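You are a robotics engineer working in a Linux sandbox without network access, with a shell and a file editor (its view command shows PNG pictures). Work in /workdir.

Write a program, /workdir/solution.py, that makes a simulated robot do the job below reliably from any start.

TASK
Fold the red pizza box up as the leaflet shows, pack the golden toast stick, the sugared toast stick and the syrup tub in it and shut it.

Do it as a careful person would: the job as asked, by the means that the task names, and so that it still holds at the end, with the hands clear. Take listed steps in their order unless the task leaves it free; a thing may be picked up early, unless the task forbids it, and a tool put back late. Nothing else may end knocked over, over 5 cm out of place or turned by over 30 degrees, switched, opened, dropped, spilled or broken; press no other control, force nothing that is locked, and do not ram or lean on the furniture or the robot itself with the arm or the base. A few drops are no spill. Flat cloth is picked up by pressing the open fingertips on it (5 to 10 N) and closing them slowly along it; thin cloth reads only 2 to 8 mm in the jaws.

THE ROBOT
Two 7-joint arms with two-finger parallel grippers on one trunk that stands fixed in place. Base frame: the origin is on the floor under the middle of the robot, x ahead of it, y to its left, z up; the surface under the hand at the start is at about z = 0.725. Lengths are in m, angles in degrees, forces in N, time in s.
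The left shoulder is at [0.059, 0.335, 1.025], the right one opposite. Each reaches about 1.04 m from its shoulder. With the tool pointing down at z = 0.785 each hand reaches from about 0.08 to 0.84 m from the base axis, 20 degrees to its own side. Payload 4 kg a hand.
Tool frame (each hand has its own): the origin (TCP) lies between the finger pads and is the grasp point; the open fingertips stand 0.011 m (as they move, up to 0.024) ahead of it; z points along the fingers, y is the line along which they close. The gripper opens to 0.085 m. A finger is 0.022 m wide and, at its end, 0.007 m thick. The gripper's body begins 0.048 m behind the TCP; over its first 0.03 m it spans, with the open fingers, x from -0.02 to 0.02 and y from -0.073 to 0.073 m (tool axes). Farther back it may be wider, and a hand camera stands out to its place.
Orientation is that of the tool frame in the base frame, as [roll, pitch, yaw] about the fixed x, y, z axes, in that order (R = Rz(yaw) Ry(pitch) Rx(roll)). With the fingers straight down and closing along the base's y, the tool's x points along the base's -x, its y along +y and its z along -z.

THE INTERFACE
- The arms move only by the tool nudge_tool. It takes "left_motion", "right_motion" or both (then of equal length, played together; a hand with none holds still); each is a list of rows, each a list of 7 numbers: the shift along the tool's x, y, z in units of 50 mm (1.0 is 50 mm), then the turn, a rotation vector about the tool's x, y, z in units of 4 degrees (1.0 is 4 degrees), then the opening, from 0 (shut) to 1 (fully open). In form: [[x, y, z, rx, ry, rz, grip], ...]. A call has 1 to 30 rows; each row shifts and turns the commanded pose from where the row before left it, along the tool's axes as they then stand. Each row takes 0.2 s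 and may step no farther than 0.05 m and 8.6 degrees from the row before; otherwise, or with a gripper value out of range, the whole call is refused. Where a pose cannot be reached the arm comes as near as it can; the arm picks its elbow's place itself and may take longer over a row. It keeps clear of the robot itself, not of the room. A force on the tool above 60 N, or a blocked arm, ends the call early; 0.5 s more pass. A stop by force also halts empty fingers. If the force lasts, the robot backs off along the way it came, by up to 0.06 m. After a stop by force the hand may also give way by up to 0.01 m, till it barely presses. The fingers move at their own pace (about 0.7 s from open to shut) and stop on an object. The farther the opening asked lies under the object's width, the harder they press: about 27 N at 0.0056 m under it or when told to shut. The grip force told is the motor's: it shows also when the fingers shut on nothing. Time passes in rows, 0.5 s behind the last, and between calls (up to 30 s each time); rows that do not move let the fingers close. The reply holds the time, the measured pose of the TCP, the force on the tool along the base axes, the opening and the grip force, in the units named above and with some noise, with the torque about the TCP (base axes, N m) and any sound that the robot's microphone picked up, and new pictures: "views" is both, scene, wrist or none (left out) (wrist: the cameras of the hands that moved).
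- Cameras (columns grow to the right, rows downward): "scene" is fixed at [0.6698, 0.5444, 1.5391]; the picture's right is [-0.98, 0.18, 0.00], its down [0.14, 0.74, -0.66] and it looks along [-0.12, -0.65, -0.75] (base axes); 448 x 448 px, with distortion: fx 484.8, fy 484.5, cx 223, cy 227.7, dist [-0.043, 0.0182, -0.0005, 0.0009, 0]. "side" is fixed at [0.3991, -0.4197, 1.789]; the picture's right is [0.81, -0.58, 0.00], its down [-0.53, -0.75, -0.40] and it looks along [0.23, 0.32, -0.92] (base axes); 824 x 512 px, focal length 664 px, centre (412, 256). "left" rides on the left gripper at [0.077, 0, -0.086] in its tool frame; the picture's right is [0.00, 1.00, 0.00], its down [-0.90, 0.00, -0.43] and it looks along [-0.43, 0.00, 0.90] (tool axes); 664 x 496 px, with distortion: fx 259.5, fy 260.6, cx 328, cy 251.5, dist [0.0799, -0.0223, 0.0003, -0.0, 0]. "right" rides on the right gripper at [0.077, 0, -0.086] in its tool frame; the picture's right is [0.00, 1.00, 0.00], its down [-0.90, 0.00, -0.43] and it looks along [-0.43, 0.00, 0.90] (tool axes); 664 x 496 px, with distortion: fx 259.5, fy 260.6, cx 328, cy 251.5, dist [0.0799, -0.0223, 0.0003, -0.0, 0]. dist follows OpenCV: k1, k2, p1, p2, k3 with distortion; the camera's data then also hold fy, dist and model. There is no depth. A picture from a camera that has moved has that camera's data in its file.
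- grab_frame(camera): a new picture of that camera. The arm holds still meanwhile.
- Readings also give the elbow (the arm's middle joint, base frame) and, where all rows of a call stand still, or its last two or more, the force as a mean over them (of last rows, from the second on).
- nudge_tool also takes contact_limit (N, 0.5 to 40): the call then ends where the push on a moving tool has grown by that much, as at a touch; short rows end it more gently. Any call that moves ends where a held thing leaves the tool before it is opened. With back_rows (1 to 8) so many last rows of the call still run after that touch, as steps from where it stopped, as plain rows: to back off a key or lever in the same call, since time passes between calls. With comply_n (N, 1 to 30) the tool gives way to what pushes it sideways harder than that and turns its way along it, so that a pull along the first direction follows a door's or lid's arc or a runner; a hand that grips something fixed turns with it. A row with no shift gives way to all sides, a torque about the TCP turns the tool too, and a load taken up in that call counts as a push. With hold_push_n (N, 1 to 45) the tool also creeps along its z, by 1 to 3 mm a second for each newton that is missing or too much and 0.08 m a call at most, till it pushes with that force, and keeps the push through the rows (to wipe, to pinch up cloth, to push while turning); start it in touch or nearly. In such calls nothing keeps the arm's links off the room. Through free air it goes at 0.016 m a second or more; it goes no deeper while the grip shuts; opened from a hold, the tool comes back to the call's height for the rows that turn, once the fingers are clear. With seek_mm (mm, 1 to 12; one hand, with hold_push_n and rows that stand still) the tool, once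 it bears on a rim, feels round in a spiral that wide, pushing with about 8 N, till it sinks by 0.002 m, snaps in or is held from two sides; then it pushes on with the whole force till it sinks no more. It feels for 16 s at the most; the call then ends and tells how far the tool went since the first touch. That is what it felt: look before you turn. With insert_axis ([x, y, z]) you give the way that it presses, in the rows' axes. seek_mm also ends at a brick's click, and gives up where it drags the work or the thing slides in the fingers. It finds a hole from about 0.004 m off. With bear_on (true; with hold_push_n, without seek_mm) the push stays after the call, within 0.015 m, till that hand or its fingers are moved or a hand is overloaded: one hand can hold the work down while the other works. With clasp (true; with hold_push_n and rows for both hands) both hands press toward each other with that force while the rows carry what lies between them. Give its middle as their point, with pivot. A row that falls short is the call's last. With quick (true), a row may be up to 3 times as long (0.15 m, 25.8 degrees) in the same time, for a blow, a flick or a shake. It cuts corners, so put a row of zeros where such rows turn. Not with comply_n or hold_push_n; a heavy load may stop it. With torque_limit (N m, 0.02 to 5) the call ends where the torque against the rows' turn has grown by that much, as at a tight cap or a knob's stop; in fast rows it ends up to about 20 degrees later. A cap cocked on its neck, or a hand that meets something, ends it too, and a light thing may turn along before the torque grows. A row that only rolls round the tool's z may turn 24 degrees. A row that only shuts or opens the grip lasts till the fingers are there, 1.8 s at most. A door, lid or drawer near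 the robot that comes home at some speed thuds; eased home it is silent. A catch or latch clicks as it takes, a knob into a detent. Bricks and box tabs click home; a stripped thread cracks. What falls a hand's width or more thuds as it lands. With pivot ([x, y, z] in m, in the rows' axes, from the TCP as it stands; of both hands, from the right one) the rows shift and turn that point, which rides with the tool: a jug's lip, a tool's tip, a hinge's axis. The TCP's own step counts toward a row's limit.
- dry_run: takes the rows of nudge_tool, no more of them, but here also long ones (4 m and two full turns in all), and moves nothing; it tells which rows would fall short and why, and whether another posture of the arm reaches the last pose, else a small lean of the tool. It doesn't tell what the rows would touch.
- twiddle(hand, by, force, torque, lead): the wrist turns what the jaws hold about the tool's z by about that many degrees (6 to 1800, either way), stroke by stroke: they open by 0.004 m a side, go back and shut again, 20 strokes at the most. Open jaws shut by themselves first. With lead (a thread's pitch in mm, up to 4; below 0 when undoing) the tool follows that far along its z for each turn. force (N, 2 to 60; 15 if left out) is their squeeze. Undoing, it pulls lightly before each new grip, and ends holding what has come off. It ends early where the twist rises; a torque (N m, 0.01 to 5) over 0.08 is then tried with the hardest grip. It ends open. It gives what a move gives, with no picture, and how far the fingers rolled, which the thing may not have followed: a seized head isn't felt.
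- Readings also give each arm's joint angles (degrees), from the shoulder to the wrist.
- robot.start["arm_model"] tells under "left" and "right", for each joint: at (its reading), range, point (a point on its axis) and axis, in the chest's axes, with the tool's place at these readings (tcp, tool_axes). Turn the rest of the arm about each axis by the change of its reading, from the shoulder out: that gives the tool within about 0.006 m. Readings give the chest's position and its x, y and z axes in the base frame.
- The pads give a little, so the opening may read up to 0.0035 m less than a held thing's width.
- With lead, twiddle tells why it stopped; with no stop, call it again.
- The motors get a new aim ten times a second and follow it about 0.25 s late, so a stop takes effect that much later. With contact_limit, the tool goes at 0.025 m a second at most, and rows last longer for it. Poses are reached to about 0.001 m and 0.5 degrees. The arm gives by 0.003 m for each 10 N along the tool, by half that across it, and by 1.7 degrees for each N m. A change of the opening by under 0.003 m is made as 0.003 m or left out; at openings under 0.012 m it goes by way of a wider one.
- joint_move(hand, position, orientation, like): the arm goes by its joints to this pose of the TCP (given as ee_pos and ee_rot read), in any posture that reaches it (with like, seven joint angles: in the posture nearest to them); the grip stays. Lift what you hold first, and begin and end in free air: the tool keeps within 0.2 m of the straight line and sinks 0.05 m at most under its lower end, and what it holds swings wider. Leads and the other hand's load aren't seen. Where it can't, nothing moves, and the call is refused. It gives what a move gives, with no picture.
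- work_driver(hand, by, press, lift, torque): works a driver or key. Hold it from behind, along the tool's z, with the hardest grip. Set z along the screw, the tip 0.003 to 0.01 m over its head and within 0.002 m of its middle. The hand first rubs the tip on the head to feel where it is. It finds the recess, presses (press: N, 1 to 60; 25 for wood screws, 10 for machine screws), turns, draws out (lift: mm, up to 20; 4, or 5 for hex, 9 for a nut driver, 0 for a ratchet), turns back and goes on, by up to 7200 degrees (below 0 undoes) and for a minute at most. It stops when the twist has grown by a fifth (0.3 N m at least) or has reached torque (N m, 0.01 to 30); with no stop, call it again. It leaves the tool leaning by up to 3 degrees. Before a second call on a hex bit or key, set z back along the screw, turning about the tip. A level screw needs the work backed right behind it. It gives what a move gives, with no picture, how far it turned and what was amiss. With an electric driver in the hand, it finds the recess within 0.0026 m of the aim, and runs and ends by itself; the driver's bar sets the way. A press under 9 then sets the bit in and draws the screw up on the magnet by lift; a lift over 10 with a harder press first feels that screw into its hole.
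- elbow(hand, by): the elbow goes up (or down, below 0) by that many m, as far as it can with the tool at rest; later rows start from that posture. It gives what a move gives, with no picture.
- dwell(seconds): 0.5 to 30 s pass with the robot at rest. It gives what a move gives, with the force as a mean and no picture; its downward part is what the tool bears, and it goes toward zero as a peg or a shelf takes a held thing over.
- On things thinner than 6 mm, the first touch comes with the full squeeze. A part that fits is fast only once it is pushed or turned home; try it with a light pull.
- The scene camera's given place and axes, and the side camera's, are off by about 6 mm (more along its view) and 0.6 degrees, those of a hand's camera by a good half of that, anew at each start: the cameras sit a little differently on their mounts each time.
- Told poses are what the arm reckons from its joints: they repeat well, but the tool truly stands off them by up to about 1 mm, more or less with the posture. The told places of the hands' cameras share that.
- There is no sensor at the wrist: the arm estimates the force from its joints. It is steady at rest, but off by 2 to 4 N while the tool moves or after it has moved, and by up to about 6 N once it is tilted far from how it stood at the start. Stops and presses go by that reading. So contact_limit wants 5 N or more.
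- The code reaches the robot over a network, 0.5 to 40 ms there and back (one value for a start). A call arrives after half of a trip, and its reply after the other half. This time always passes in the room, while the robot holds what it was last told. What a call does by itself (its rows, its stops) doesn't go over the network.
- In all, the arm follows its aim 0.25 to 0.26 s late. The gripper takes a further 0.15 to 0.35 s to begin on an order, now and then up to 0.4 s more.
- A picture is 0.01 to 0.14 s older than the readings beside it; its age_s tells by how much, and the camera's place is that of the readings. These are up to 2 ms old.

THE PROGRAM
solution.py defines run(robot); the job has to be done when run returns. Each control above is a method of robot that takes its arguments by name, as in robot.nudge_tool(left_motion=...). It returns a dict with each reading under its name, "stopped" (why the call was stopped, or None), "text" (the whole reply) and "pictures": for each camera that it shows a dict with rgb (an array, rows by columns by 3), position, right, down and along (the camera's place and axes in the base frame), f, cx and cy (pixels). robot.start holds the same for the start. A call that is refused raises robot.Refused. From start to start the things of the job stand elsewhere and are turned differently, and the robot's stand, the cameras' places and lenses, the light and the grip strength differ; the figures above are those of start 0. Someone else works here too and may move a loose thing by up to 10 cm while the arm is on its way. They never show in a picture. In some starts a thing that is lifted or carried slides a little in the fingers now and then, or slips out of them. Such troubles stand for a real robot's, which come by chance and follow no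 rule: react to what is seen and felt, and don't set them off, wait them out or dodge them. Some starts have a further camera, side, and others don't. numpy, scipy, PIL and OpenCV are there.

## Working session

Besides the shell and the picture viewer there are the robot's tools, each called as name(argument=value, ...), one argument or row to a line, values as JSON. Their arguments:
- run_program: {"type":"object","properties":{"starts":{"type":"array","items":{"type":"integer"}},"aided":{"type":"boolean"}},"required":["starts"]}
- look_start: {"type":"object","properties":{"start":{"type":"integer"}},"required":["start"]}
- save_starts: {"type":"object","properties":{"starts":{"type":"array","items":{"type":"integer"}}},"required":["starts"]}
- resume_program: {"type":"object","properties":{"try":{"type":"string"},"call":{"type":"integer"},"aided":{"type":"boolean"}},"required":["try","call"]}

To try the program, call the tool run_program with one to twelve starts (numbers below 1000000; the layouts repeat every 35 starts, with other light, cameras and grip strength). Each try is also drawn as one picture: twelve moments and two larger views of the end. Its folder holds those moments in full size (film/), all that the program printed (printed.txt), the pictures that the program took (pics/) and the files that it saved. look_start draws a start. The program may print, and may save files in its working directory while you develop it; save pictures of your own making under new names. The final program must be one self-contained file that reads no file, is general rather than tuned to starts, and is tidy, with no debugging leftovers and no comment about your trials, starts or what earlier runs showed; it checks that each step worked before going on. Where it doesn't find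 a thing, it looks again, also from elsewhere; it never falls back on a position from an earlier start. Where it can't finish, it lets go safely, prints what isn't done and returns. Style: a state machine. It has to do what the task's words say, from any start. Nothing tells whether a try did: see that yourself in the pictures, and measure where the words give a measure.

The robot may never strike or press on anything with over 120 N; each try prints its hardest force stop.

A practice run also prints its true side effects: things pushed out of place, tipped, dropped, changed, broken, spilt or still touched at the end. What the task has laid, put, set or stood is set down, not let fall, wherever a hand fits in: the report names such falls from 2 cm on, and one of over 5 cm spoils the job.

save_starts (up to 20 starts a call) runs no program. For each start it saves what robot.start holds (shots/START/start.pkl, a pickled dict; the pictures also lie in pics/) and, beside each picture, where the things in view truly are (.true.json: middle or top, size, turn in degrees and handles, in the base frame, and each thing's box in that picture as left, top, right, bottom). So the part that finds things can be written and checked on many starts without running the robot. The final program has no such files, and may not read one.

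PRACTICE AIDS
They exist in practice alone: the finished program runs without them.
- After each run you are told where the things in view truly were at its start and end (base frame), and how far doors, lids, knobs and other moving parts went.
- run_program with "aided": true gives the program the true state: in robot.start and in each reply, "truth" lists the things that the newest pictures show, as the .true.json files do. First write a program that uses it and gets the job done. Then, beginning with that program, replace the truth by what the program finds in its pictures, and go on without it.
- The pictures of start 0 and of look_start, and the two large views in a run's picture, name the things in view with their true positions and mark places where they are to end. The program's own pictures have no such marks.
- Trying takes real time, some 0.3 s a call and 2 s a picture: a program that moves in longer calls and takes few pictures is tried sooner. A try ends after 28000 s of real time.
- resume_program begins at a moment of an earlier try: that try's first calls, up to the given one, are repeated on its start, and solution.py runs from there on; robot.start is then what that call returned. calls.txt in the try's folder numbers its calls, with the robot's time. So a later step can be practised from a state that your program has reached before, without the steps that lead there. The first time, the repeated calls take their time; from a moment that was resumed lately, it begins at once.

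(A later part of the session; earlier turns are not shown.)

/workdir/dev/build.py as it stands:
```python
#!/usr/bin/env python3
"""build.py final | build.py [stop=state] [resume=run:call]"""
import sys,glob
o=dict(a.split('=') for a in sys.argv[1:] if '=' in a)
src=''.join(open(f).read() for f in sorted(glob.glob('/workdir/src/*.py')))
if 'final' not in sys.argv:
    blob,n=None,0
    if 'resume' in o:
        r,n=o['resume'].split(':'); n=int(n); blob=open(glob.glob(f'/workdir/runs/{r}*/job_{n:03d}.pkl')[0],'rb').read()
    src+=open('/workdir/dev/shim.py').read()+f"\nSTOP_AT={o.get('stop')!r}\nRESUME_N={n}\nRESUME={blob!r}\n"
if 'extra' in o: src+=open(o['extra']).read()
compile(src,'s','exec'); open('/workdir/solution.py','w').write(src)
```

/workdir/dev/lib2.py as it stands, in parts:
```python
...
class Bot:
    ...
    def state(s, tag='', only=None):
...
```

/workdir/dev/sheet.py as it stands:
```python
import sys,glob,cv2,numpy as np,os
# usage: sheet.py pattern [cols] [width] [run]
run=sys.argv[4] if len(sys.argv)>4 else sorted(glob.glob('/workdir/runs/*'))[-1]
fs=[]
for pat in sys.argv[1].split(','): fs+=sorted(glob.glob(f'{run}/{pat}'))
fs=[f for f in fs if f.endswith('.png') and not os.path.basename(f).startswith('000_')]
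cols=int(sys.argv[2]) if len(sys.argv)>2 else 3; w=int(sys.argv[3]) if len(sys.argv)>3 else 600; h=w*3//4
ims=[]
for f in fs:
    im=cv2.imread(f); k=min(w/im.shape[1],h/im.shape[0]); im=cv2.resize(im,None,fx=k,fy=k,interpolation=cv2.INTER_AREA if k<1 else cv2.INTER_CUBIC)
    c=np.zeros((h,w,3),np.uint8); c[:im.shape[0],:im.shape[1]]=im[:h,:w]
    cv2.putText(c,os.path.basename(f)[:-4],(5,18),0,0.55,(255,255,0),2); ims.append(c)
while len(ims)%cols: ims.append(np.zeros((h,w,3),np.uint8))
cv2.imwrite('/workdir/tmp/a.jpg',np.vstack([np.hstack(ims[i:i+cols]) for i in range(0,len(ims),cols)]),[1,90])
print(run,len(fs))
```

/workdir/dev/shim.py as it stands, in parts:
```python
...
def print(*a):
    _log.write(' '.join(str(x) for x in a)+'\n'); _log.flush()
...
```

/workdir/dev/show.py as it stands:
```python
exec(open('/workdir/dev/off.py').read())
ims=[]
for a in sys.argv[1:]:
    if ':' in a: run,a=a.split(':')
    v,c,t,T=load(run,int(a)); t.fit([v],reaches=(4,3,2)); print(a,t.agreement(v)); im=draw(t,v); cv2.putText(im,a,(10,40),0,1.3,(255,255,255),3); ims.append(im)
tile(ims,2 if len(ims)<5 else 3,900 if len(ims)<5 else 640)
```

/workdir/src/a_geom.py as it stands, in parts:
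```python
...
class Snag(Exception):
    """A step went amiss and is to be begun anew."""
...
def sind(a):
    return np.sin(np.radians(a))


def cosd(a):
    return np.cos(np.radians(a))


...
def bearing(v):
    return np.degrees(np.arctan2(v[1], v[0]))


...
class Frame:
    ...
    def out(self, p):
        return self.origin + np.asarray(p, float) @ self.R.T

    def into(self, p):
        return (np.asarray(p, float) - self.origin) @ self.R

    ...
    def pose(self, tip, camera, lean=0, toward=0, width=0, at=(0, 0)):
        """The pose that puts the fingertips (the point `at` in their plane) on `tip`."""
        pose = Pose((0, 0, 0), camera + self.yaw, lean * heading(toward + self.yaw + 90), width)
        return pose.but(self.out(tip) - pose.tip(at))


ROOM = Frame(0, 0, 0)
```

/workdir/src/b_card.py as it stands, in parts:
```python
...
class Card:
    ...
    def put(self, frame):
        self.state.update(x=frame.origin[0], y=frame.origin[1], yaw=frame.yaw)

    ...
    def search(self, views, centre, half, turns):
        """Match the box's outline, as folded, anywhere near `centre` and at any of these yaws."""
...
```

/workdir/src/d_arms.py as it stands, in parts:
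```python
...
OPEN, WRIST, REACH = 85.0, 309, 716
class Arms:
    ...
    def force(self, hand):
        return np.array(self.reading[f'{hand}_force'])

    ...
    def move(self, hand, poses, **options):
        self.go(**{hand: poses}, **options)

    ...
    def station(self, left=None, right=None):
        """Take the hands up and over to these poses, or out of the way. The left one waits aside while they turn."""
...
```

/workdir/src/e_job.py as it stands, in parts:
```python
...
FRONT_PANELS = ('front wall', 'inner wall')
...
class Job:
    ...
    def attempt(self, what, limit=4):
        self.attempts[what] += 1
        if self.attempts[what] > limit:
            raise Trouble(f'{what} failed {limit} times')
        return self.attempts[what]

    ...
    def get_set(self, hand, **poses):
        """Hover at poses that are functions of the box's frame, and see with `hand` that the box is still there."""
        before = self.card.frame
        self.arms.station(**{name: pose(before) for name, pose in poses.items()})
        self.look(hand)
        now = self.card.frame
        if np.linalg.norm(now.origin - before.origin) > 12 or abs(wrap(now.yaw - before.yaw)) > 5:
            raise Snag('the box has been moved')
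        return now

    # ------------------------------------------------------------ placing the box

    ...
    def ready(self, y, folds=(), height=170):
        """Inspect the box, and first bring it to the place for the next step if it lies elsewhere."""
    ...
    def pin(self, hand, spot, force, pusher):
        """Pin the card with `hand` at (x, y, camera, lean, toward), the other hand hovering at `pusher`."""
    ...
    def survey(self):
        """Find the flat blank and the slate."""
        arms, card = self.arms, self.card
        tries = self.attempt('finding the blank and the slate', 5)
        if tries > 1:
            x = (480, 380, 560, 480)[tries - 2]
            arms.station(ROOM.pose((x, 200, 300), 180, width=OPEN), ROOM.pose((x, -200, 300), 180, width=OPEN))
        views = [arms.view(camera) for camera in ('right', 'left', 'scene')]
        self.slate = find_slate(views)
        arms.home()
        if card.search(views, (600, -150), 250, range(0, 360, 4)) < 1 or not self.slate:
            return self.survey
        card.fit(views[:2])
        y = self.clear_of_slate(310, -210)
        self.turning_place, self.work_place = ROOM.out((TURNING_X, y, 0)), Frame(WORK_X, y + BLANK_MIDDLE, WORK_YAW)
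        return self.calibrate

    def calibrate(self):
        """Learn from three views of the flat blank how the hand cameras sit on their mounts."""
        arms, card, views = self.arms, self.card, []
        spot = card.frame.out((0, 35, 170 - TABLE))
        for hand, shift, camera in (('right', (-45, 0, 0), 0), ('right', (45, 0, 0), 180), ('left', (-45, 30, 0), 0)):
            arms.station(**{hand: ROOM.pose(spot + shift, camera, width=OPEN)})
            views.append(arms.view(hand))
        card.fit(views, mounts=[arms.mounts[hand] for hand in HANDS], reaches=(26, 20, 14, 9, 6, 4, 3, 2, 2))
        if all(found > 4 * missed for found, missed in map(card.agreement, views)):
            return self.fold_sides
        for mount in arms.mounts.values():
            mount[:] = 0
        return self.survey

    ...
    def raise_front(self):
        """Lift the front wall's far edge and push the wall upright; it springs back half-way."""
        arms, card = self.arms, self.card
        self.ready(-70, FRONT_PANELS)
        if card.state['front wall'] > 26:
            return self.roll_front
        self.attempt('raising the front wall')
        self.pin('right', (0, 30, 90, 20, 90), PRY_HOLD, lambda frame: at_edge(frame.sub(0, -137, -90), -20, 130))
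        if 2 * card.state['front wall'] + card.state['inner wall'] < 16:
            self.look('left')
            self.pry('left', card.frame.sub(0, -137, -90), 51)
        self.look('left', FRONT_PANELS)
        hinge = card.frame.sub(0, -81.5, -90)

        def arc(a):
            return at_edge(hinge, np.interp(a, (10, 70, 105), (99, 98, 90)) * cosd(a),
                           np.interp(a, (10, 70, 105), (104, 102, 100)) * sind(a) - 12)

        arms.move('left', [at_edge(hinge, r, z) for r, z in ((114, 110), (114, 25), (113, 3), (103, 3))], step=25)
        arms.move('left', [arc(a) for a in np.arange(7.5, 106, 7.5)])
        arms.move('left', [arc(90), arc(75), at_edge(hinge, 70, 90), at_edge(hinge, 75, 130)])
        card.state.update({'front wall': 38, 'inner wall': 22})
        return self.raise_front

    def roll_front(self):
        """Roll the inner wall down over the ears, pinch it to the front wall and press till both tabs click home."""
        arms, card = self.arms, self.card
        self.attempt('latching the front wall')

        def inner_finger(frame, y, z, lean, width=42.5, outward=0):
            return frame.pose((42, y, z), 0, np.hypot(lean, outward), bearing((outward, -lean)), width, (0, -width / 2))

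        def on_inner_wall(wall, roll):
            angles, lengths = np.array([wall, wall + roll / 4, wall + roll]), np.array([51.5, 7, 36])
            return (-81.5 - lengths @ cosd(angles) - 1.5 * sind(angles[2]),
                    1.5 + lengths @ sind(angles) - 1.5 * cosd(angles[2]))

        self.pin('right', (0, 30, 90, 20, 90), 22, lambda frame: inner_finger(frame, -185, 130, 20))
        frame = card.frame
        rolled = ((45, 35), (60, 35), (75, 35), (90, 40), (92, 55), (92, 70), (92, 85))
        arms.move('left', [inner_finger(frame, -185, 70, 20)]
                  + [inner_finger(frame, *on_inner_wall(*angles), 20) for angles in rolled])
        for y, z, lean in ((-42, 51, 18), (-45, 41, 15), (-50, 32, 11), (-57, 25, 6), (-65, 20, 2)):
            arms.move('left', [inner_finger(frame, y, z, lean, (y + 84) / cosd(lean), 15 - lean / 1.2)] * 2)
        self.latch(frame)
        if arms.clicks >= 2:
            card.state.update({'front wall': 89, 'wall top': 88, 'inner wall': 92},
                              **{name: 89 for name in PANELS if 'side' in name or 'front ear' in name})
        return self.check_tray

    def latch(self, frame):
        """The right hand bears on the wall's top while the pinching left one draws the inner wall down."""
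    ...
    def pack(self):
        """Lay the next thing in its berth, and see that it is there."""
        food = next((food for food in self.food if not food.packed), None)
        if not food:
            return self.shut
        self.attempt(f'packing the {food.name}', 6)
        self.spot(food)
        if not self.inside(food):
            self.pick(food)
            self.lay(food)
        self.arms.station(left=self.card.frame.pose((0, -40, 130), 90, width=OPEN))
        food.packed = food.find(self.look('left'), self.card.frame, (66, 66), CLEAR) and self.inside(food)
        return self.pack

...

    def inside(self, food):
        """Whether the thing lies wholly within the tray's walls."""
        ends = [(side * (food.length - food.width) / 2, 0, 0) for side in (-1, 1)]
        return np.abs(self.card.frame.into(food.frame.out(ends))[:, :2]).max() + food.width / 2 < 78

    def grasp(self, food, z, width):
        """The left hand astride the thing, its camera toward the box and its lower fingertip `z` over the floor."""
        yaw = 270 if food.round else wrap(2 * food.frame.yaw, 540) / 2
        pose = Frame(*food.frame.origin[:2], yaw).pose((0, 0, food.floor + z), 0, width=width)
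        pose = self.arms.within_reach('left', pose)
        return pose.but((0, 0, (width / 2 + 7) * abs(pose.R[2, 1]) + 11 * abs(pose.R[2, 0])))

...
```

```bash
cd /workdir; cat > dev/errs.py <<'E'
import sys,glob,re,numpy as np
np.set_printoptions(precision=1,suppress=True)
S={}
for pat in sys.argv[1:]:
  for d in sorted(glob.glob(f'/workdir/runs/{pat}*')):
    for l in open(d+'/log.txt'):
        m=re.match(r'== (\w+)',l)
        if m: st=m.group(1); k=0
        m=re.search(r'SEE \d+ (\w+) ok .* at \S+ \S+ (\S+) err (\S+) (\S+) (\S+)',l)
        if m and st!='calibrate':
            k+=1; yaw=np.radians(float(m.group(2))); x,y,a=map(float,m.groups()[2:])
            S.setdefault((st,m.group(1),min(k,4),'=' in l),[]).append((x*np.cos(yaw)+y*np.sin(yaw),-x*np.sin(yaw)+y*np.cos(yaw),a))
for k,v in S.items():
    v=np.array(v)
    if len(v)>3: print(k,len(v),'mean',v.mean(0),'sd',v.std(0),'max',np.abs(v).max(0))
E
python3 dev/errs.py 047_start23 049_start20 049_start22 049_start4 050_start31 050_start6 050_start22 050_start7 050_start8; export OMP_NUM_THREADS=1; python3 dev/show.py 050_start31:168 050_start2:167 049_start4:167 049_start22:168
```

```text
('fold_sides', 'right', 1, True) 28 mean [-0.4 -0.2  0. ] sd [1.3 1.2 0.3] max [2.4 2.4 0.7]
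('fold_sides', 'right', 2, False) 19 mean [-0.3 -0.2  0.1] sd [1.1 1.3 0.3] max [2.3 2.3 0.6]
('fold_sides', 'right', 3, False) 5 mean [-0.3 -0.5  0. ] sd [0.8 1.3 0.3] max [1.8 1.9 0.4]
('fold_sides', 'right', 4, True) 19 mean [-0.4 -0.5  0.1] sd [1.  1.  0.4] max [2.2 1.7 0.6]
('fold_sides', 'right', 3, True) 14 mean [-0.7 -0.2  0.1] sd [1.1 1.1 0.3] max [2.4 1.9 0.5]
('fold_sides', 'right', 4, False) 27 mean [-0.5 -0.4  0.1] sd [1.1 1.  0.3] max [2.  1.9 0.6]
('fold_ears', 'right', 1, True) 27 mean [-0.7 -0.2  0.1] sd [1.2 1.  0.3] max [2.8 1.8 0.5]
('fold_ears', 'right', 2, False) 9 mean [-0.8  0.4 -0.2] sd [1.1 1.1 0.3] max [2.5 3.  0.5]
('fold_ears', 'left', 2, False) 9 mean [-0.7  0.1  0.2] sd [1.4 1.3 0.3] max [2.2 2.3 0.5]
('raise_front', 'right', 1, True) 18 mean [-0.8 -0.1  0.1] sd [1.2 0.9 0.3] max [2.7 1.7 0.5]
('raise_front', 'left', 2, False) 9 mean [-0.8 -1.5  0.1] sd [1.7 1.9 0.3] max [3.4 3.6 0.6]
('raise_front', 'left', 3, False) 9 mean [-0.8 -1.5  0.1] sd [1.9 1.8 0.3] max [3.7 3.4 0.5]
('raise_front', 'left', 4, True) 9 mean [-0.9 -0.7  0. ] sd [2.1 1.6 0.3] max [4.8 2.5 0.5]
('roll_front', 'left', 1, False) 9 mean [ 0.5 -1.5 -0. ] sd [2.3 3.  0.3] max [3.9 6.  0.5]
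('check_tray', 'right', 1, True) 9 mean [-0.9 -0.4  0.1] sd [1.  0.9 0.3] max [2.1 1.7 0.5]
('crease_lid', 'right', 1, True) 37 mean [-0.3 -0.2  0.2] sd [0.9 1.  0.3] max [1.7 1.7 0.7]
('crease_lid', 'right', 2, False) 28 mean [-0.7 -0.3  0.1] sd [1.2 1.1 0.4] max [2.5 2.3 0.9]
('crease_lid', 'right', 3, True) 9 mean [-0.3 -0.2  0.2] sd [0.9 0.7 0.3] max [1.6 1.2 0.6]
('crease_lid', 'right', 4, False) 18 mean [0.7 1.5 0.2] sd [1.  0.7 0.3] max [2.4 3.1 0.8]
('crease_lid', 'right', 4, True) 27 mean [-0.4  0.3  0.1] sd [1.1 0.9 0.4] max [2.  2.2 0.7]
('crease_lid', 'right', 3, False) 19 mean [-0.8  0.1  0.1] sd [1.2 0.9 0.4] max [2.7 2.1 0.8]
('pack', 'left', 1, False) 25 mean [0.9 0.1 0.2] sd [1.2 1.6 0.2] max [2.9 3.4 0.7]
('pack', 'left', 2, False) 24 mean [ 1.1 -0.   0.2] sd [0.9 1.8 0.2] max [2.7 3.3 0.7]
('shut', 'right', 1, True) 16 mean [-0.5  0.7  0. ] sd [0.9 1.5 0.2] max [1.8 4.6 0.5]
('raise_back', 'right', 1, True) 16 mean [-0.3 -0.3  0.2] sd [0.9 0.9 0.3] max [2.2 1.6 0.8]
('raise_back', 'right', 2, False) 8 mean [0.  0.2 0.2] sd [0.9 0.7 0.3] max [1.4 1.5 0.5]
168 (np.int64(217), np.int64(7))
167 (np.int64(237), np.int64(42))
167 (np.int64(210), np.int64(16))
168 (np.int64(182), np.int64(25))
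```

View /workdir/tmp/a.jpg

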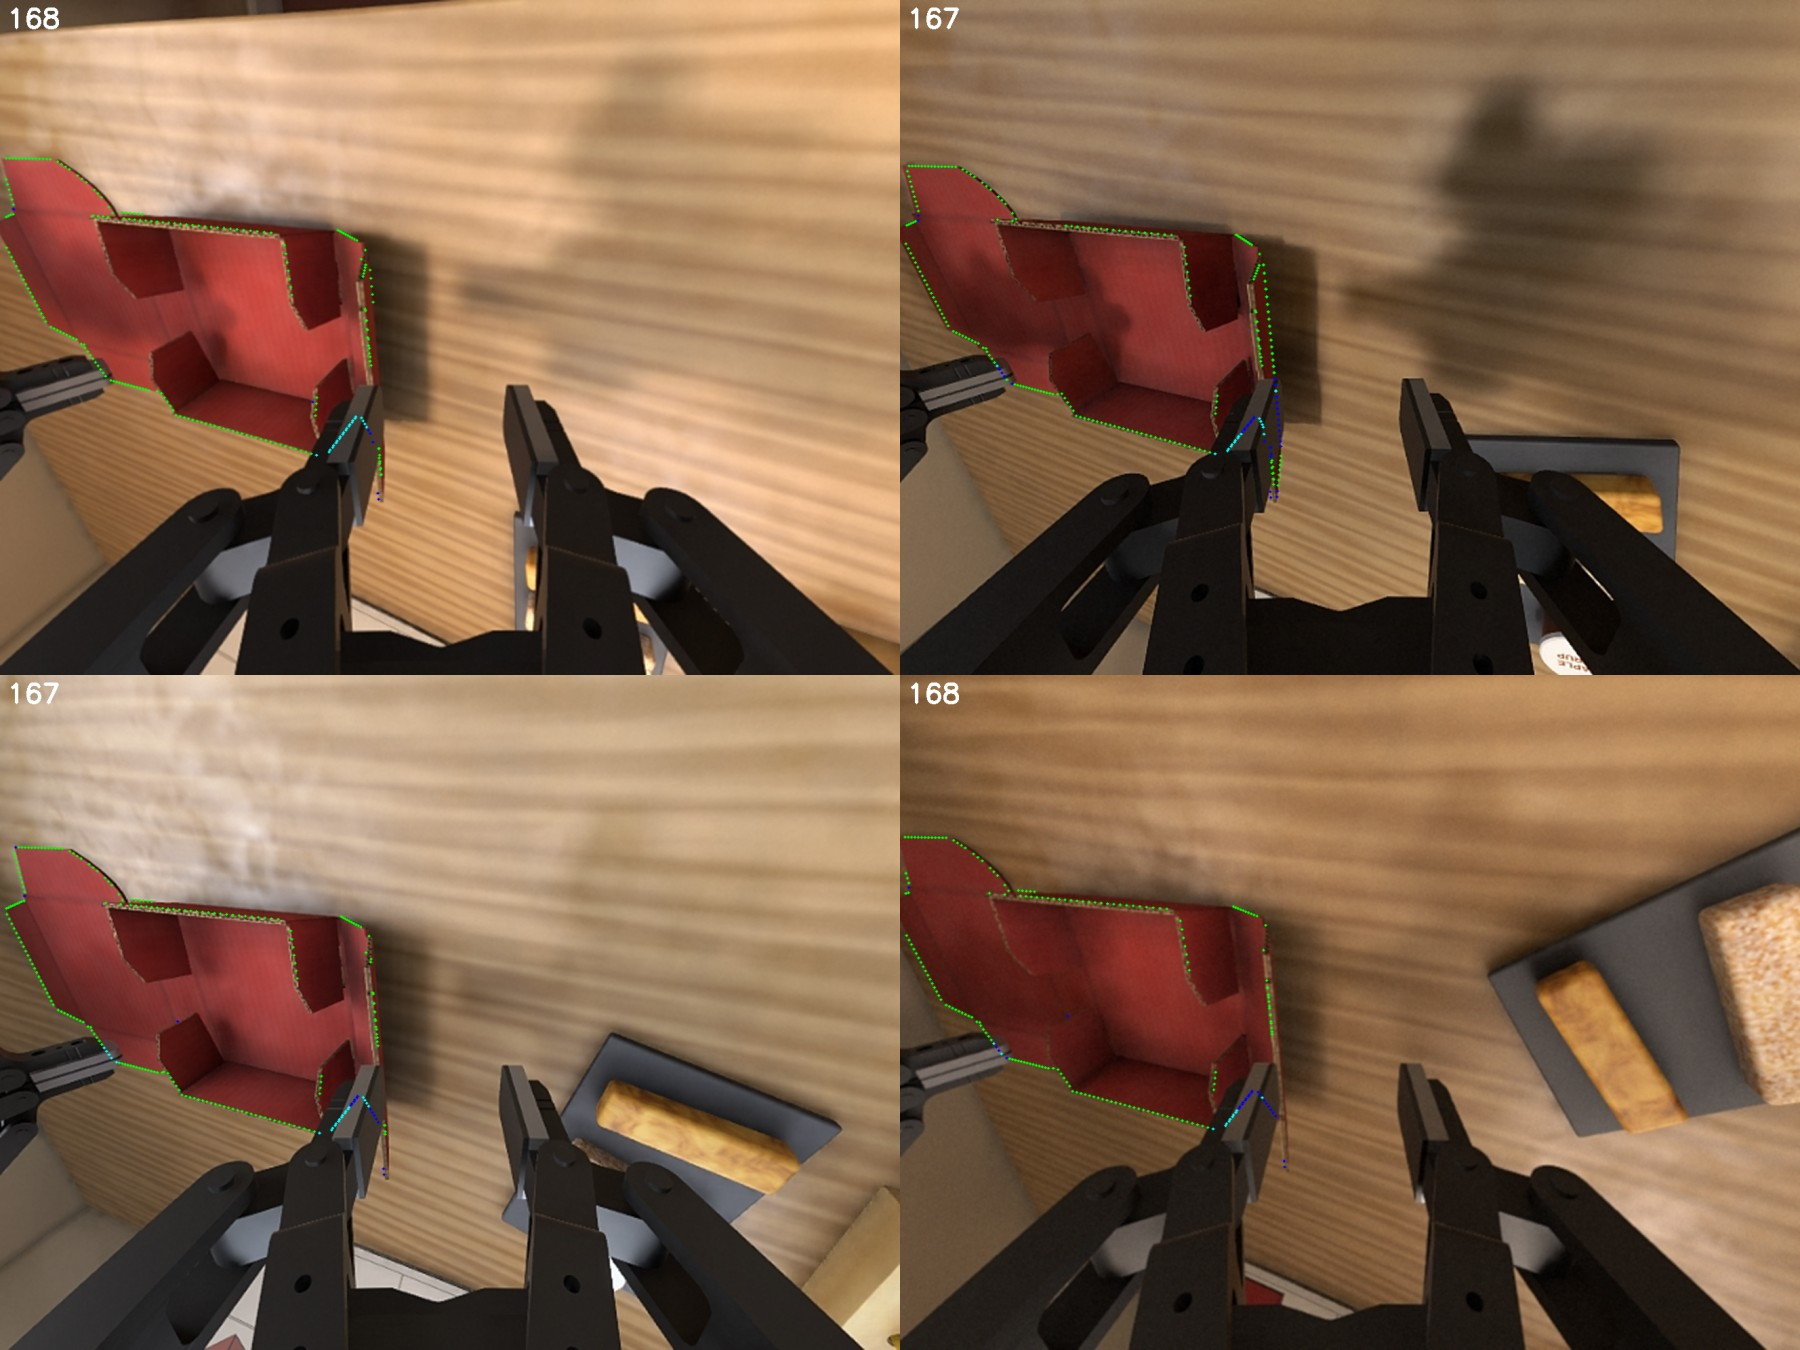

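```bash
cd /workdir; export OMP_NUM_THREADS=1; python3 dev/show.py 050_start6:37 050_start6:41; W=150 dev/l 050_start6 "== fold_sides @ 22" | head -16;  W=150 dev/l 050_start6 "== pack @ 308" | head -22 | sed 's/||.*//'
```

```text
37 (np.int64(218), np.int64(1))
41 (np.int64(214), np.int64(2))
--- /workdir/runs/050_start6
== fold_sides @ 22 t=41
 SEE 26 right ok (215, 5) at 553 -167 74.2 err 0.6 2.0 0.2 LS=1(-0) RS=-1(-0) 1.8s
 SEE 30 right ok (195, 4) at 553 -167 74.1 err 0.6 1.7 0.1 0.3s
 [31] 54s press<slide r [0 27 3] e[0 -1 6] F[-3 4 14] w86/2 || 552 -169 74
 [32] 60s slide<ready r [-208 -9 2] e[5 -3 6] F[3 3 10] w86/5 || 530 -324 70
 !! 33 ['stopped in row 3 (right hand): the held thing left the tool
 SEE 37 right ok (196, 20) at 530 -326 69.6 err -0.5 -1.4 -0.4 LS=51(0) RS=7(0) 1.9s
 SEE 41 right ok (147, 55) at 531 -325 70.1 err 0.6 0.3 0.1 0.6s
 [42] 76s press<pin l [37 -12 8] e[-1 -2 13] F[1 5 13] w0/33 || 531 -326 70
 [43] 77s press<pin l [36 -13 8] e[-2 -3 22] F[3 10 25] w0/33 || 532 -327 70
 SEE 45 right ok (230, 0) at 533 -327 70.0 err 1.0 -0.1 -0.0 LS=2(0) 1.1s
== fold_sides @ 45 t=77
 SEE 49 right ok (220, 3) at 532 -326 70.2 err 1.0 1.4 0.2 LS=1(0) RS=-0(0) 2.0s
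 SEE 53 right ok (230, 2) at 532 -326 70.1 err 1.3 0.7 0.1 0.3s
 [54] 97s press<pin l [38 -12 8] e[0 -2 13] F[3 6 14] w0/33 || 532 -328 70
--- /workdir/runs/050_start6
== pack @ 308 t=622
 FOOD 312 golden toast stick [100 60] True c=0.42 floor 8.0 [610.1 33.5] err -0.9 0.5 0.4 z 18
 [313] 632s pick<pack l [-94 -168 73] e[1 0 -0] F[1 2 0] w41/0 
 FOOD 315 golden toast stick (14, 14) True c=0.36 floor 8.0 [610.3 35.1] err -0.7 2.1 0.3 z 18
 [316] 635s pick<pack l [-95 -170 11] e[1 -1 0] F[2 0 2] w41/0 
 [317] 636s pick<pack l [-94 -171 11] e[1 -1 -0] F[1 1 1] w26/6 
 [318] 638s carry<lay l [-95 -171 49] e[0 -1 1] F[2 1 -1] w26/6 
 !! 319 ['stopped in row 12 (left hand): the held thing left the tool
 [319] 641s carry<lay l [-26 0 73] e[0 0 0] F[2 0 -0] w24/0 
SNAG pack: stopped in row 12 (left hand): the held thing left the tool
 [320] 642s release<let_go l [-26 0 73] e[0 0 0] F[2 0 -1] w24/0 | r [175 291 260] e[0 0 0] F[2 0 -0] w0/31 
 [321] 644s withdraw<let_go l [-26 -60 201] e[0 0 1] F[2 1 1] w24/0 | r [175 351 360] e[0 0 -0] F[1 2 -0] w0/31 
== pack @ 324 t=651
 FOOD 328 golden toast stick (30, 30) True c=0.53 floor 3.0 [537.6 -127.7] err -0.4 0.3 0.0 z 13
 SEE 332 left ok (146, 0) at 512 -133 178.9 err 0.1 -0.3 -0.1 0.3s
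 FOOD 332 golden toast stick (66, 66) True c=0.55 floor 3.0 [537.9 -127.5] err -0.1 0.5 -0.1 z 13
== pack @ 332 t=659
 FOOD 336 sugared toast stick [100 60] True c=0.43 floor 8.0 [664.4 60.1] err -0.6 0.1 0.7 z 18
 [337] 666s pick<pack l [-148 -196 73] e[1 0 0] F[0 1 1] w41/0 
 FOOD 339 sugared toast stick (14, 14) True c=0.28 floor 8.0 [665.1 59.9] err 0.1 -0.1 0.7 z 18
 [340] 668s pick<pack l [-149 -196 11] e[0 1 -0] F[3 1 0] w41/0 
```

View /workdir/tmp/a.jpg

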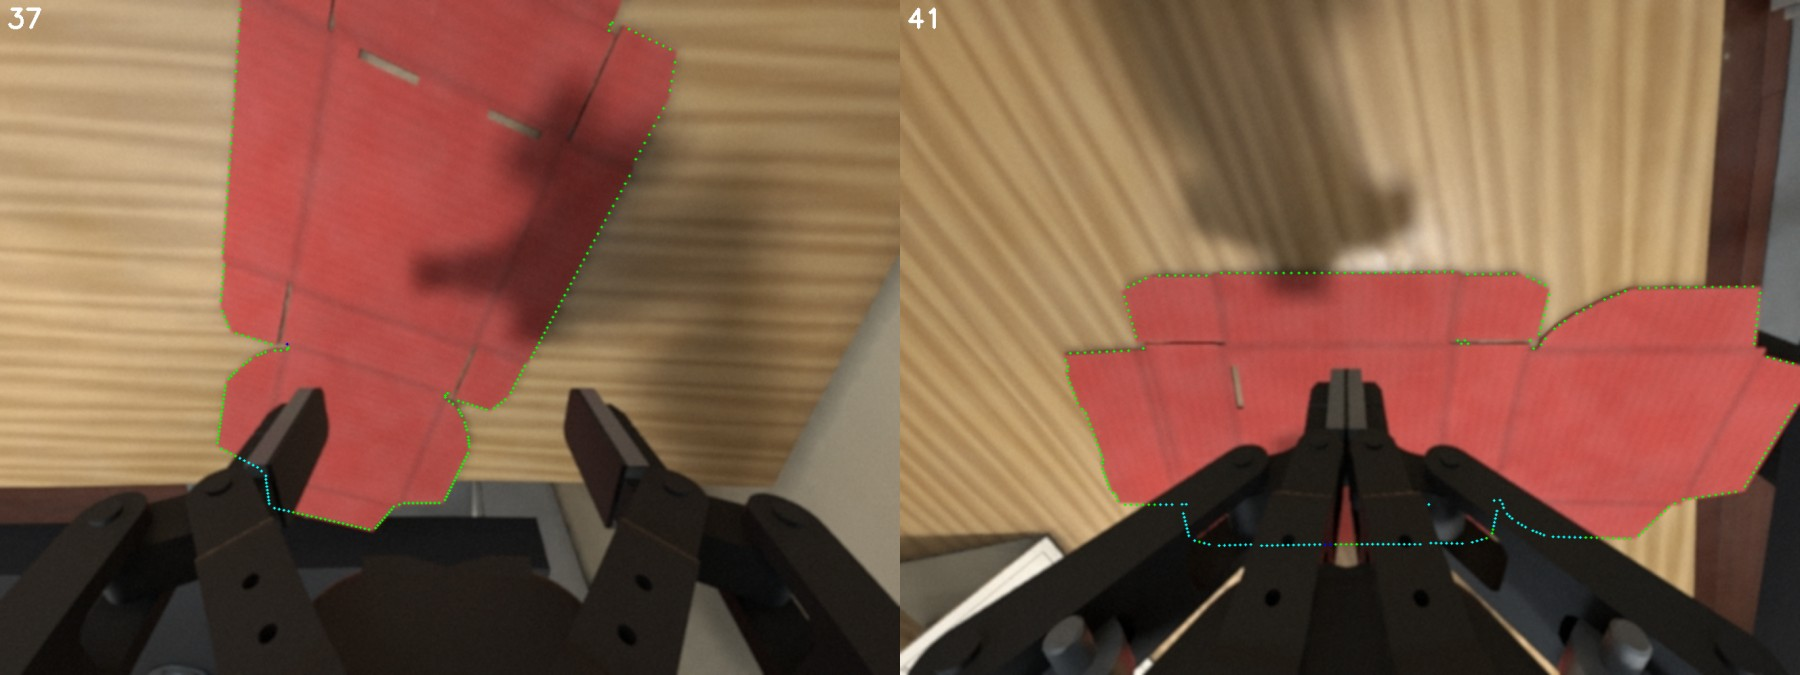

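```bash
cd /workdir; cat > dev/sub.py <<'E'
def sub(p,pairs):
    p='/workdir/'+p; s=open(p).read()
    for a,b in pairs:
        if isinstance(a,tuple): i=s.index(a[0]); a=s[i:s.index(a[1],i)]
        assert s.count(a)==1,(a,s.count(a)); s=s.replace(a,b)
    open(p,'w').write(s)
E
grep -h -A1 "ARM" runs/050_start31/log.txt runs/050_start8/log.txt | cut -c1-170; python3 - <<'E'
import sys; sys.path.insert(0,'dev')
from sub import sub
sub('src/e_job.py',[
('''            raise Snag('the box has been moved')
        return now
''','''            raise Snag('the box has been moved')
        self.card.put(before)
        return before
'''),
('''        for hand, shift, camera in (('right', (-45, 0, 0), 0), ('right', (45, 0, 0), 180), ('left', (-45, 30, 0), 0)):
            arms.station(**{hand: ROOM.pose(spot + shift, camera, width=OPEN)})
''','''        for hand, x, y, camera in (('right', -45, 0, 0), ('right', 45, 0, 180), ('left', -45, 30, 0), ('left', 20, 50, 200)):
            arms.station(**{hand: ROOM.pose(spot + (x, y, 0), camera, width=OPEN)})
'''),
("Learn from three views","Learn from four views"),
('''        arms, card = self.arms, self.card
        self.ready(-70, FRONT_PANELS)
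        if card.state['front wall'] > 26:
            return self.roll_front
''','''        arms, card = self.arms, self.card
        self.ready(-70, FRONT_PANELS)
        if card.state['front wall'] > 26:
            return self.roll_front
'''),
('''        card.state.update({'front wall': 38, 'inner wall': 22})
        return self.raise_front
''','''        card.state.update({'front wall': 38, 'inner wall': 22})
        return self.roll_front
'''),
(("        self.attempt('latching the front wall')","        self.latch(frame)"),'''        self.ready(-70, FRONT_PANELS)
        if card.state['front wall'] <= 26:
            return self.raise_front
        self.attempt('latching the front wall')

        def inner_finger(frame, y, z, lean=20, width=66, outward=0):
            return frame.pose((42, y, z), 0, np.hypot(lean, outward), bearing((outward, -lean)), width, (0, -width / 2))

        def on_inner_wall(wall, roll):
            angles, lengths = np.array([wall, wall + roll / 4, wall + roll]), np.array([51.5, 7, 36])
            return (-81.5 - lengths @ cosd(angles) - 1.5 * sind(angles[2]),
                    1.5 + lengths @ sind(angles) - 1.5 * cosd(angles[2]))

        self.pin('right', (0, 30, 90, 20, 90), 22, lambda frame: inner_finger(frame, -185, 130))
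        frame = card.frame
        rolled = ((45, 35), (60, 35), (75, 35), (88, 40), (90, 55), (90, 70), (90, 85))
        arms.move('left', [inner_finger(frame, -185, 72)] + [inner_finger(frame, *on_inner_wall(*a)) for a in rolled])
        for y, z, lean, outer in ((-44, 59, 20, -98), (-44, 58, 20, -90), (-44, 51, 18, -84), (-47, 41, 15, -84),
                                  (-52, 32, 11, -84), (-58, 25, 6, -84), (-66, 20, 2, -84)):
            arms.move('left', [inner_finger(frame, y, z, lean, (y - outer) / cosd(lean), max(0, 15 - lean / 1.2))] * 2)
            if arms.force('left')[2] > 26:
                raise Snag('the inner wall has caught on the ears')
'''),
(("    def inside(self, food):","    def grasp(self"),'''    def in_berth(self, food):
        """Whether the thing lies in the tray where it belongs, clear of the walls."""
        ends = [(side * (food.length - food.width) / 2, 0, 0) for side in (-1, 1)]
        x, y, _ = self.card.frame.into(food.frame.out(ends)).T
        return np.abs(x - food.berth - food.push).max() < 11 and np.abs(y).max() + food.width / 2 < 68

'''),
("if not self.inside(food):","if not self.in_berth(food):"),("and self.inside(food)","and self.in_berth(food)"),
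])
E
python3 dev/build.py resume=050_start2:184 stop=crease_lid; ls runs/050_start2/job_18*
```

```text
   ARM 291 154
 [291] 578s raise_back<_run_states r [-72  60 140] e[-2  5 -3] F[-7  5 -6] w3/33 || 513 -68 179 FW=89 WT=89 IW=90 BW=90 LF=55 LS=90 RS=89 LW=92 LBE=90 RBE=90
--
   ARM 290 154
 [290] 577s raise_back<_run_states r [-72  61 140] e[-2  6 -2] F[-9  8 -2] w3/29 || 512 -66 179 FW=89 WT=88 IW=91 BW=90 LF=53 LS=90 RS=89 LW=92 LBE=90 RBE=92
runs/050_start2/job_184.pkl
```

resume_program(
  try="050_start2",
  call=184,
  aided=true,
)

```text
start 2: the program ran to its end; ended at 585 s after 125 calls; force stops 1, the hardest at 63 N; side effects: none; picture: runs/051_start2/film.png
truly, at the start (base frame, m): red pizza box middle [0.667, -0.121, 0.726], turned 147.0 degrees; golden toast stick middle [0.572, 0.108, 0.743], turned -68.0 degrees; red pizza box inside top [0.666, -0.123, 0.728], turned 147.0 degrees; sugared toast stick middle [0.629, 0.127, 0.743], turned -77.0 degrees; syrup tub middle [0.691, 0.147, 0.747], turned -72.0 degrees; purple straw middle [0.62, 0.3, 0.8], turned 0.0 degrees; yellow straw middle [0.67, 0.3, 0.8], turned 0.0 degrees; red pizza box right back ear middle [0.523, -0.156, 0.726], turned to 0.0 degrees (shut 90.0, open 0.0); red pizza box back wall middle [0.609, -0.212, 0.726], turned to -0.0 degrees (shut 90.0, open 0.0); red pizza box right lid wing middle [0.474, -0.251, 0.726], turned to 0.0 degrees (shut 90.0, open 0.0); red pizza box right side middle [0.581, -0.066, 0.726], turned to -0.0 degrees (shut 90.0, open 0.0); green straw middle [0.72, 0.3, 0.8], turned 0.0 degrees; red pizza box lid middle [0.553, -0.297, 0.726], turned to 0.0 degrees (shut 90.0, open 0.0); purple straw cap middle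 [0.605, 0.37, 0.735], turned -90.0 degrees; straw holder middle [0.67, 0.3, 0.741], turned 0.0 degrees; serving slate middle [0.634, 0.128, 0.729], turned -72.0 degrees
truly, at the end (base frame, m): red pizza box middle [0.51, -0.208, 0.727], turned -179.0 degrees; golden toast stick middle [0.572, 0.108, 0.743], turned -68.0 degrees; red pizza box inside top [0.51, -0.209, 0.728], turned -179.0 degrees; sugared toast stick middle [0.629, 0.127, 0.743], turned -77.0 degrees; syrup tub middle [0.691, 0.147, 0.747], turned -72.0 degrees; red pizza box wall top middle [0.509, -0.129, 0.777], turned to 91.4 degrees (shut 90.0, open 0.0); red pizza box right side middle [0.433, -0.208, 0.752], turned to 89.5 degrees (shut 90.0, open 0.0); red pizza box right front ear middle [0.462, -0.13, 0.752], turned to 89.6 degrees (shut 90.0, open 0.0); red pizza box inner wall middle [0.509, -0.133, 0.752], turned to 87.8 degrees (shut 90.0, open 0.0); red pizza box front wall middle [0.509, -0.126, 0.752], turned to 89.4 degrees (shut 90.0, open 0.0); red pizza box right back ear middle [0.463, -0.285, 0.752], turned to 92.7 degrees (shut 90.0, open 0.0); red pizza box left front ear middle [0.557, -0.129, 0.752], turned to 89.6 degrees (shut 90.0, open 0.0); red pizza box left side middle [0.587, -0.207, 0.752], turned to 89.5 degrees (shut 90.0, open 0.0); red pizza box left back ear middle [0.559, -0.289, 0.752], turned to 83.7 degrees (shut 90.0, open 0.0); red pizza box back wall middle [0.511, -0.315, 0.727], turned to -0.0 degrees (shut 90.0, open 0.0); purple straw middle [0.62, 0.3, 0.8], turned 0.0 degrees
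truly, parts that move: red pizza box right back ear turns from 90 (shut) to 0 (open) degrees: 0 at the start, -20.3 to 162.2 on the way, 92.7 at the end; red pizza box back wall turns from 90 (shut) to 0 (open) degrees: -0 at the start, -1.9 to 0.4 on the way, -0 at the end; red pizza box right lid wing turns from 90 (shut) to 0 (open) degrees: 0 at the start, 0 to 0.4 on the way, 0.3 at the end; red pizza box right side turns from 90 (shut) to 0 (open) degrees: -0 at the start, -0 to 143.6 on the way, 89.5 at the end; red pizza box lid turns from 90 (shut) to 0 (open) degrees: 0 at the start, -0.2 to 0.1 on the way, -0.1 at the end; red pizza box lid flap turns from 90 (shut) to 0 (open) degrees: 0 at the start, 0 to 0 on the way, 0 at the end; red pizza box left back ear turns from 90 (shut) to 0 (open) degrees: 0 at the start, -17.8 to 147.2 on the way, 83.7 at the end; red pizza box left side turns from 90 (shut) to 0 (open) degrees: -0 at the start, -0 to 142.7 on the way, 89.5 at the end
STOPPED AT crease_lid
```

```bash
cd /workdir; cat > dev/r <<'E'
#!/bin/bash
# r RUN : roll details
for d in /workdir/runs/$1*; do sed 's/  */ /g; s/\[ /[/g; s/; the commanded pose.*//; s/-0 /0 /g' $d/log.txt | grep -v "rise<\|station<" | sed -n '/== roll_front/,/== crease/p' | sed 's/LS=[0-9]* RS=[0-9]* //; s/<_run_states//; s/ LBE.*//' | cut -c1-190; done
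E
chmod +x dev/r; dev/r 051 | head -60
```

```text
== roll_front @ 184 t=375
 SEE 188 right ok (219, 20) at 521 -222 188.9 err -0.2 -0.1 -0.1 FW=54(52) IW=48(55) 1.9s
 SEE 192 right ok (248, 6) at 522 -223 188.8 err 0.7 -1.4 -0.2 0.3s
 [193] 389s haul<ready r [-79 15 25] e[0 0 -0] F[1 0 1] w3/30 || 523 -222 189 FW=52 WT=9 IW=55 LFE=87 RFE=90
 [194] 390s haul<ready r [-62 10 26] e[0 0 -0] F[-1 0 -0] w3/30 || 507 -208 180 FW=52 WT=9 IW=55 LFE=87 RFE=89
 [195] 392s haul<ready r [-62 9 100] e[0 0 0] F[1 -1 1] w40/0 || 507 -208 180 FW=52 WT=9 IW=55 LFE=87 RFE=89
 SEE 199 right ok (272, 6) at 507 -208 180.3 err -0.2 -0.4 0.3 FW=53(52) IW=47(55) 2.0s
 SEE 203 left ok (164, 24) at 511 -208 180.2 err 4.4 0.2 0.2 0.7s
 [204] 409s press<pin r [1 30 6] e[1 0 9] F[7 3 22] w0/25 || 507 -208 180 FW=52 WT=9 IW=55 LFE=87 RFE=89
 [205] 412s roll_front l [42 -78 60] e[0 -3 7] F[4 -8 15] w69/6 || 507 -208 180 FW=49 WT=20 IW=95 LFE=87 RFE=89
 [206] 413s roll_front l [42 -70 52] e[0 1 3] F[1 0 6] w59/1 || 507 -208 180 FW=80 WT=16 IW=84 LFE=88 RFE=90
 [207] 414s roll_front l [42 -66 53] e[0 0 3] F[1 -1 6] w51/1 || 507 -208 180 FW=84 WT=15 IW=81 LFE=89 RFE=90
 [208] 415s roll_front l [42 -65 49] e[0 -1 5] F[1 -3 8] w45/3 || 507 -208 180 FW=91 WT=17 IW=82 LFE=93 RFE=94
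 [209] 417s roll_front l [41 -66 46] e[0 -1 10] F[3 -7 16] w42/6 || 508 -208 180 FW=91 WT=21 IW=87 LFE=98 RFE=100
 [210] 418s roll_front l [40 -68 45] e[-1 0 16] F[3 -8 24] w42/21 || 508 -208 180 FW=91 WT=20 IW=93 LFE=97 RFE=98
 [211] 420s roll_front l [37 -74 32] e[-4 -3 9] F[0 -8 15] w40/13 || 508 -208 180 FW=91 WT=43 IW=106 LFE=92 RFE=92
 [212] 421s roll_front l [37 -75 31] e[-5 -1 11] F[-4 -5 18] w39/11 || 508 -208 180 FW=91 WT=48 IW=107 LFE=92 RFE=92
 [213] 422s latch<roll_front l [38 -74 26] e[-3 3 9] F[-4 3 12] w35/14 || 508 -208 180 FW=89 WT=53 IW=110 LFE=90 RFE=90
 [214] 425s latch<roll_front r [-52 -76 65] e[0 0 -1] F[1 0 1] w0/26 || 507 -207 180 FW=89 WT=56 IW=111 LFE=90 RFE=90
 [215] 426s latch<roll_front r [-51 -76 55] e[1 0 9] F[6 1 19] w0/25 || 507 -207 180 tilt 2 FW=89 WT=75 IW=95 BW=-2 LFE=90 RFE=90
 [216] 428s latch<roll_front r [-51 -77 55] e[0 -1 17] F[8 2 30] w0/26 || 507 -206 180 tilt 2 FW=89 WT=76 IW=95 BW=-2 LFE=90 RFE=90
 !! 217 ['stopped in row 5 (left hand): the held thing left the tool
 [218] 430s latch<roll_front l [38 -74 18] e[-4 4 21] F[0 -2 34] w35/10 || 507 -206 180 tilt 2 FW=89 WT=82 IW=84 BW=-2 LFE=90 RFE=90
 !! 219 ['stopped in row 1 (left hand): the held thing left the tool
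 [220] 432s latch<roll_front l [40 -77 18] e[-2 1 1] F[-3 2 4] w35/10 || 507 -202 179 tilt 2 FW=89 WT=83 IW=83 BW=-2 LFE=90 RFE=90
 [221] 438s latch<roll_front l [40 -78 18] e[-2 0 1] F[-3 2 4] w35/9 || 507 -201 179 tilt 1 FW=89 WT=84 IW=82 BW=-2 LFE=90 RFE=90
 [222] 439s latch<roll_front r [-54 -79 54] e[-2 -3 20] F[8 3 37] w0/25 || 507 -201 179 tilt 1 FW=89 WT=84 IW=81 BW=-2 LFE=90 RFE=90
 !! 223 ['stopped in row 5 (left hand): the held thing left the tool
 !! 224 ['stopped in row 1 (left hand): the held thing left the tool
 !! 225 ['stopped in row 1 (left hand): the held thing left the tool
 !! 226 ['stopped in row 1 (left hand): the held thing left the tool
 !! 227 ['stopped in row 1 (left hand): the held thing left the tool
 !! 228 ['stopped in row 1 (left hand): the held thing left the tool
 !! 229 ['stopped in row 1 (left hand): the held thing left the tool
 !! 230 ['stopped in row 1 (left hand): the held thing left the tool
 !! 231 ['stopped in row 1 (left hand): the held thing left the tool
 !! 232 ['stopped in row 1 (left hand): the held thing left the tool
 !! 233 ['stopped in row 1 (left hand): the held thing left the tool
 !! 234 ['stopped in row 1 (left hand): the held thing left the tool
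 !! 235 ['stopped in row 1 (left hand): the held thing left the tool
 !! 236 ['stopped in row 1 (left hand): the held thing left the tool
 !! 237 ['stopped in row 1 (left hand): the held thing left the tool
 !! 238 ['stopped in row 1 (left hand): the held thing left the tool
 !! 239 ['stopped in row 1 (left hand): the held thing left the tool
 !! 240 ['stopped in row 1 (left hand): the held thing left the tool
 !! 241 ['stopped in row 1 (left hand): the held thing left the tool
 !! 242 ['stopped in row 1 (left hand): the held thing left the tool
 !! 243 ['stopped in row 1 (left hand): the held thing left the tool
 !! 244 ['stopped in row 1 (left hand): the held thing left the tool
 !! 245 ['stopped in row 1 (left hand): the held thing left the tool
 !! 246 ['stopped in row 1 (left hand): the held thing left the tool
 !! 247 ['stopped in row 1 (left hand): the held thing left the tool
 !! 248 ['stopped in row 1 (left hand): the held thing left the tool
 !! 249 ['stopped in row 1 (left hand): the held thing left the tool
 [250] 477s latch<roll_front l [34 -75 17] e[-8 3 20] F[-6 -2 32] w35/10 || 512 -197 179 FW=89 WT=95 IW=65 LFE=90 RFE=90
 [251] 478s latch<roll_front l [41 -77 17] e[-1 0 -0] F[-3 0 6] w35/9 || 511 -197 178 tilt 1 FW=89 WT=95 IW=65 BW=-2 LFE=90 RFE=90
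 [252] 484s latch<roll_front l [41 -78 17] e[-1 0 -0] F[-2 0 6] w35/10 || 511 -196 179 tilt 1 FW=89 WT=96 IW=63 BW=-1 LFE=90 RFE=90
 [253] 485s latch<roll_front r [-60 -77 50] e[-8 0 25] F[1 6 41] w0/25 || 511 -196 179 tilt 1 FW=89 WT=96 IW=63 BW=-1 LFE=90 RFE=90
 !! 254 ['stopped in row 5 (left hand): the held thing left the tool
 !! 255 ['stopped in row 1 (left hand): the held thing left the tool
```

```bash
cd /workdir; dev/r 051 | grep -v "left the tool" | sed -n '36,100p' | cut -c1-150; ls runs/051_start2/film; python3 dev/sheet.py "film/09*,film/10*" 2 700
```

```text
 SEE 268 right BAD (117, 97) at 522 -204 186.6 err 1.6 -22.8 0.6 IW=34(61) FW=48(54) 5.3s
 SEE 268 right ok (211, 1) at 519 -182 186.5 err -0.7 -0.8 0.5 IW=98(61) FW=62(54) 3.6s
== roll_front @ 268 t=511
 SEE 272 right ok (166, 1) at 519 -182 186.6 err -0.6 -0.6 0.6 FW=59(54) IW=85(61) 1.7s
 SEE 276 right ok (193, 6) at 520 -181 186.5 err -0.2 -0.1 0.5 0.3s
 [277] 533s haul<ready r [-80 15 25] e[-1 0 -0] F[1 -1 0] w3/30 || 522 -181 186 FW=53 WT=54 IW=61 LFE=87 RFE=86
 [278] 534s haul<ready r [-60 48 27] e[-1 0 1] F[0 -1 0] w3/29 || 508 -207 180 tilt 1 FW=53 WT=54 IW=61 LFE=87 RFE=86
 [279] 536s haul<ready r [-61 48 101] e[-1 1 1] F[1 -1 0] w40/0 || 508 -207 180 FW=53 WT=54 IW=61 LFE=87 RFE=86
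 SEE 283 right ok (182, 1) at 507 -208 180.3 err -0.8 -0.5 0.3 FW=57(53) IW=75(61) 1.8s
 SEE 287 left ok (191, 23) at 512 -208 180.2 err 3.6 -0.6 0.2 0.3s
 [288] 553s press<pin r [0 30 6] e[0 0 9] F[6 2 21] w0/25 || 508 -207 180 FW=53 WT=54 IW=61 LFE=87 RFE=86
 [289] 555s roll_front l [42 -76 55] e[0 -1 2] F[2 -2 5] w67/2 || 508 -207 180 FW=61 WT=53 IW=59 LFE=88 RFE=88
 [290] 556s roll_front l [43 -72 49] e[1 -1 -0] F[2 -1 0] w58/1 || 508 -207 180 FW=68 WT=51 IW=58 LFE=89 RFE=88
 [291] 558s roll_front l [42 -68 50] e[0 -1 0] F[2 -2 0] w49/0 || 508 -207 180 FW=79 WT=50 IW=58 LFE=90 RFE=88
 [292] 558s roll_front l [43 -65 45] e[1 -1 1] F[1 -3 2] w42/1 || 508 -207 180 FW=86 WT=50 IW=58 LFE=89 RFE=89
 [293] 560s roll_front l [43 -66 37] e[1 -1 1] F[1 -1 3] w39/1 || 508 -207 180 FW=87 WT=49 IW=70 LFE=89 RFE=89
 [295] 562s roll_front l [42 -68 31] e[0 0 2] F[2 -1 4] w33/2 || 508 -207 180 FW=88 WT=48 IW=87 LFE=89 RFE=89
 [296] 563s roll_front l [41 -71 28] e[-1 0 4] F[1 -2 9] w27/10 || 508 -207 180 FW=88 WT=48 IW=100 LFE=89 RFE=89
 [297] 564s roll_front l [41 -74 25] e[-1 1 6] F[1 -3 11] w20/13 || 508 -207 180 FW=89 WT=52 IW=108 LFE=90 RFE=90
 [298] 566s latch<roll_front l [41 -79 21] e[-1 -1 4] F[1 -3 9] w9/25 || 508 -207 180 FW=90 WT=65 IW=115 LFE=90 RFE=90
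 [299] 569s latch<roll_front r [-52 -77 65] e[0 -1 -1] F[1 1 2] w0/25 || 509 -208 180 FW=90 WT=65 IW=115 LFE=90 RFE=90
 [300] 570s latch<roll_front r [-52 -77 56] e[0 0 10] F[5 3 21] w0/25 || 509 -208 180 FW=90 WT=66 IW=114 LFE=90 RFE=90
 [301] 571s latch<roll_front r [-52 -76 55] e[0 0 15] F[8 4 30] w0/25 || 509 -208 180 tilt 1 FW=90 WT=78 IW=102 BW=-1 LFE=90 RFE=90
 !! 302 ['heard: click, click']
 [302] 572s latch<roll_front l [39 -77 16] e[-2 0 19] F[7 -9 31] w10/27 || 510 -208 180 tilt 1 FW=90 WT=91 IW=90 BW=-1 LFE=90 RFE=90
 [303] 574s latch<roll_front l [39 -77 17] e[0 1 0] F[0 -1 2] w34/0 || 510 -208 181 tilt 1 FW=90 WT=93 IW=88 BW=-1 LFE=90 RFE=90
 [304] 576s latch<roll_front l [39 -77 99] e[-1 1 -1] F[0 0 1] w34/0 | r [-53 30 100] e[-1 0 0] F[0 0 1] w0/26 || 510 -208 181 FW=89 WT=91 IW=88 LFE=9
== check_tray @ 304 t=576
 SEE 309 right ok (185, 1) at 510 -209 180.8 err -0.2 -0.6 -0.2 FW=91(89) 1.1s
== crease_lid @ 309 t=585
00_0s.png
01_30s.png
02_61s.png
03_85s.png
04_112s.png
05_147s.png
06_205s.png
07_256s.png
08_321s.png
09_400s.png
10_498s.png
11_585s.png
/workdir/runs/051_start2 2
```

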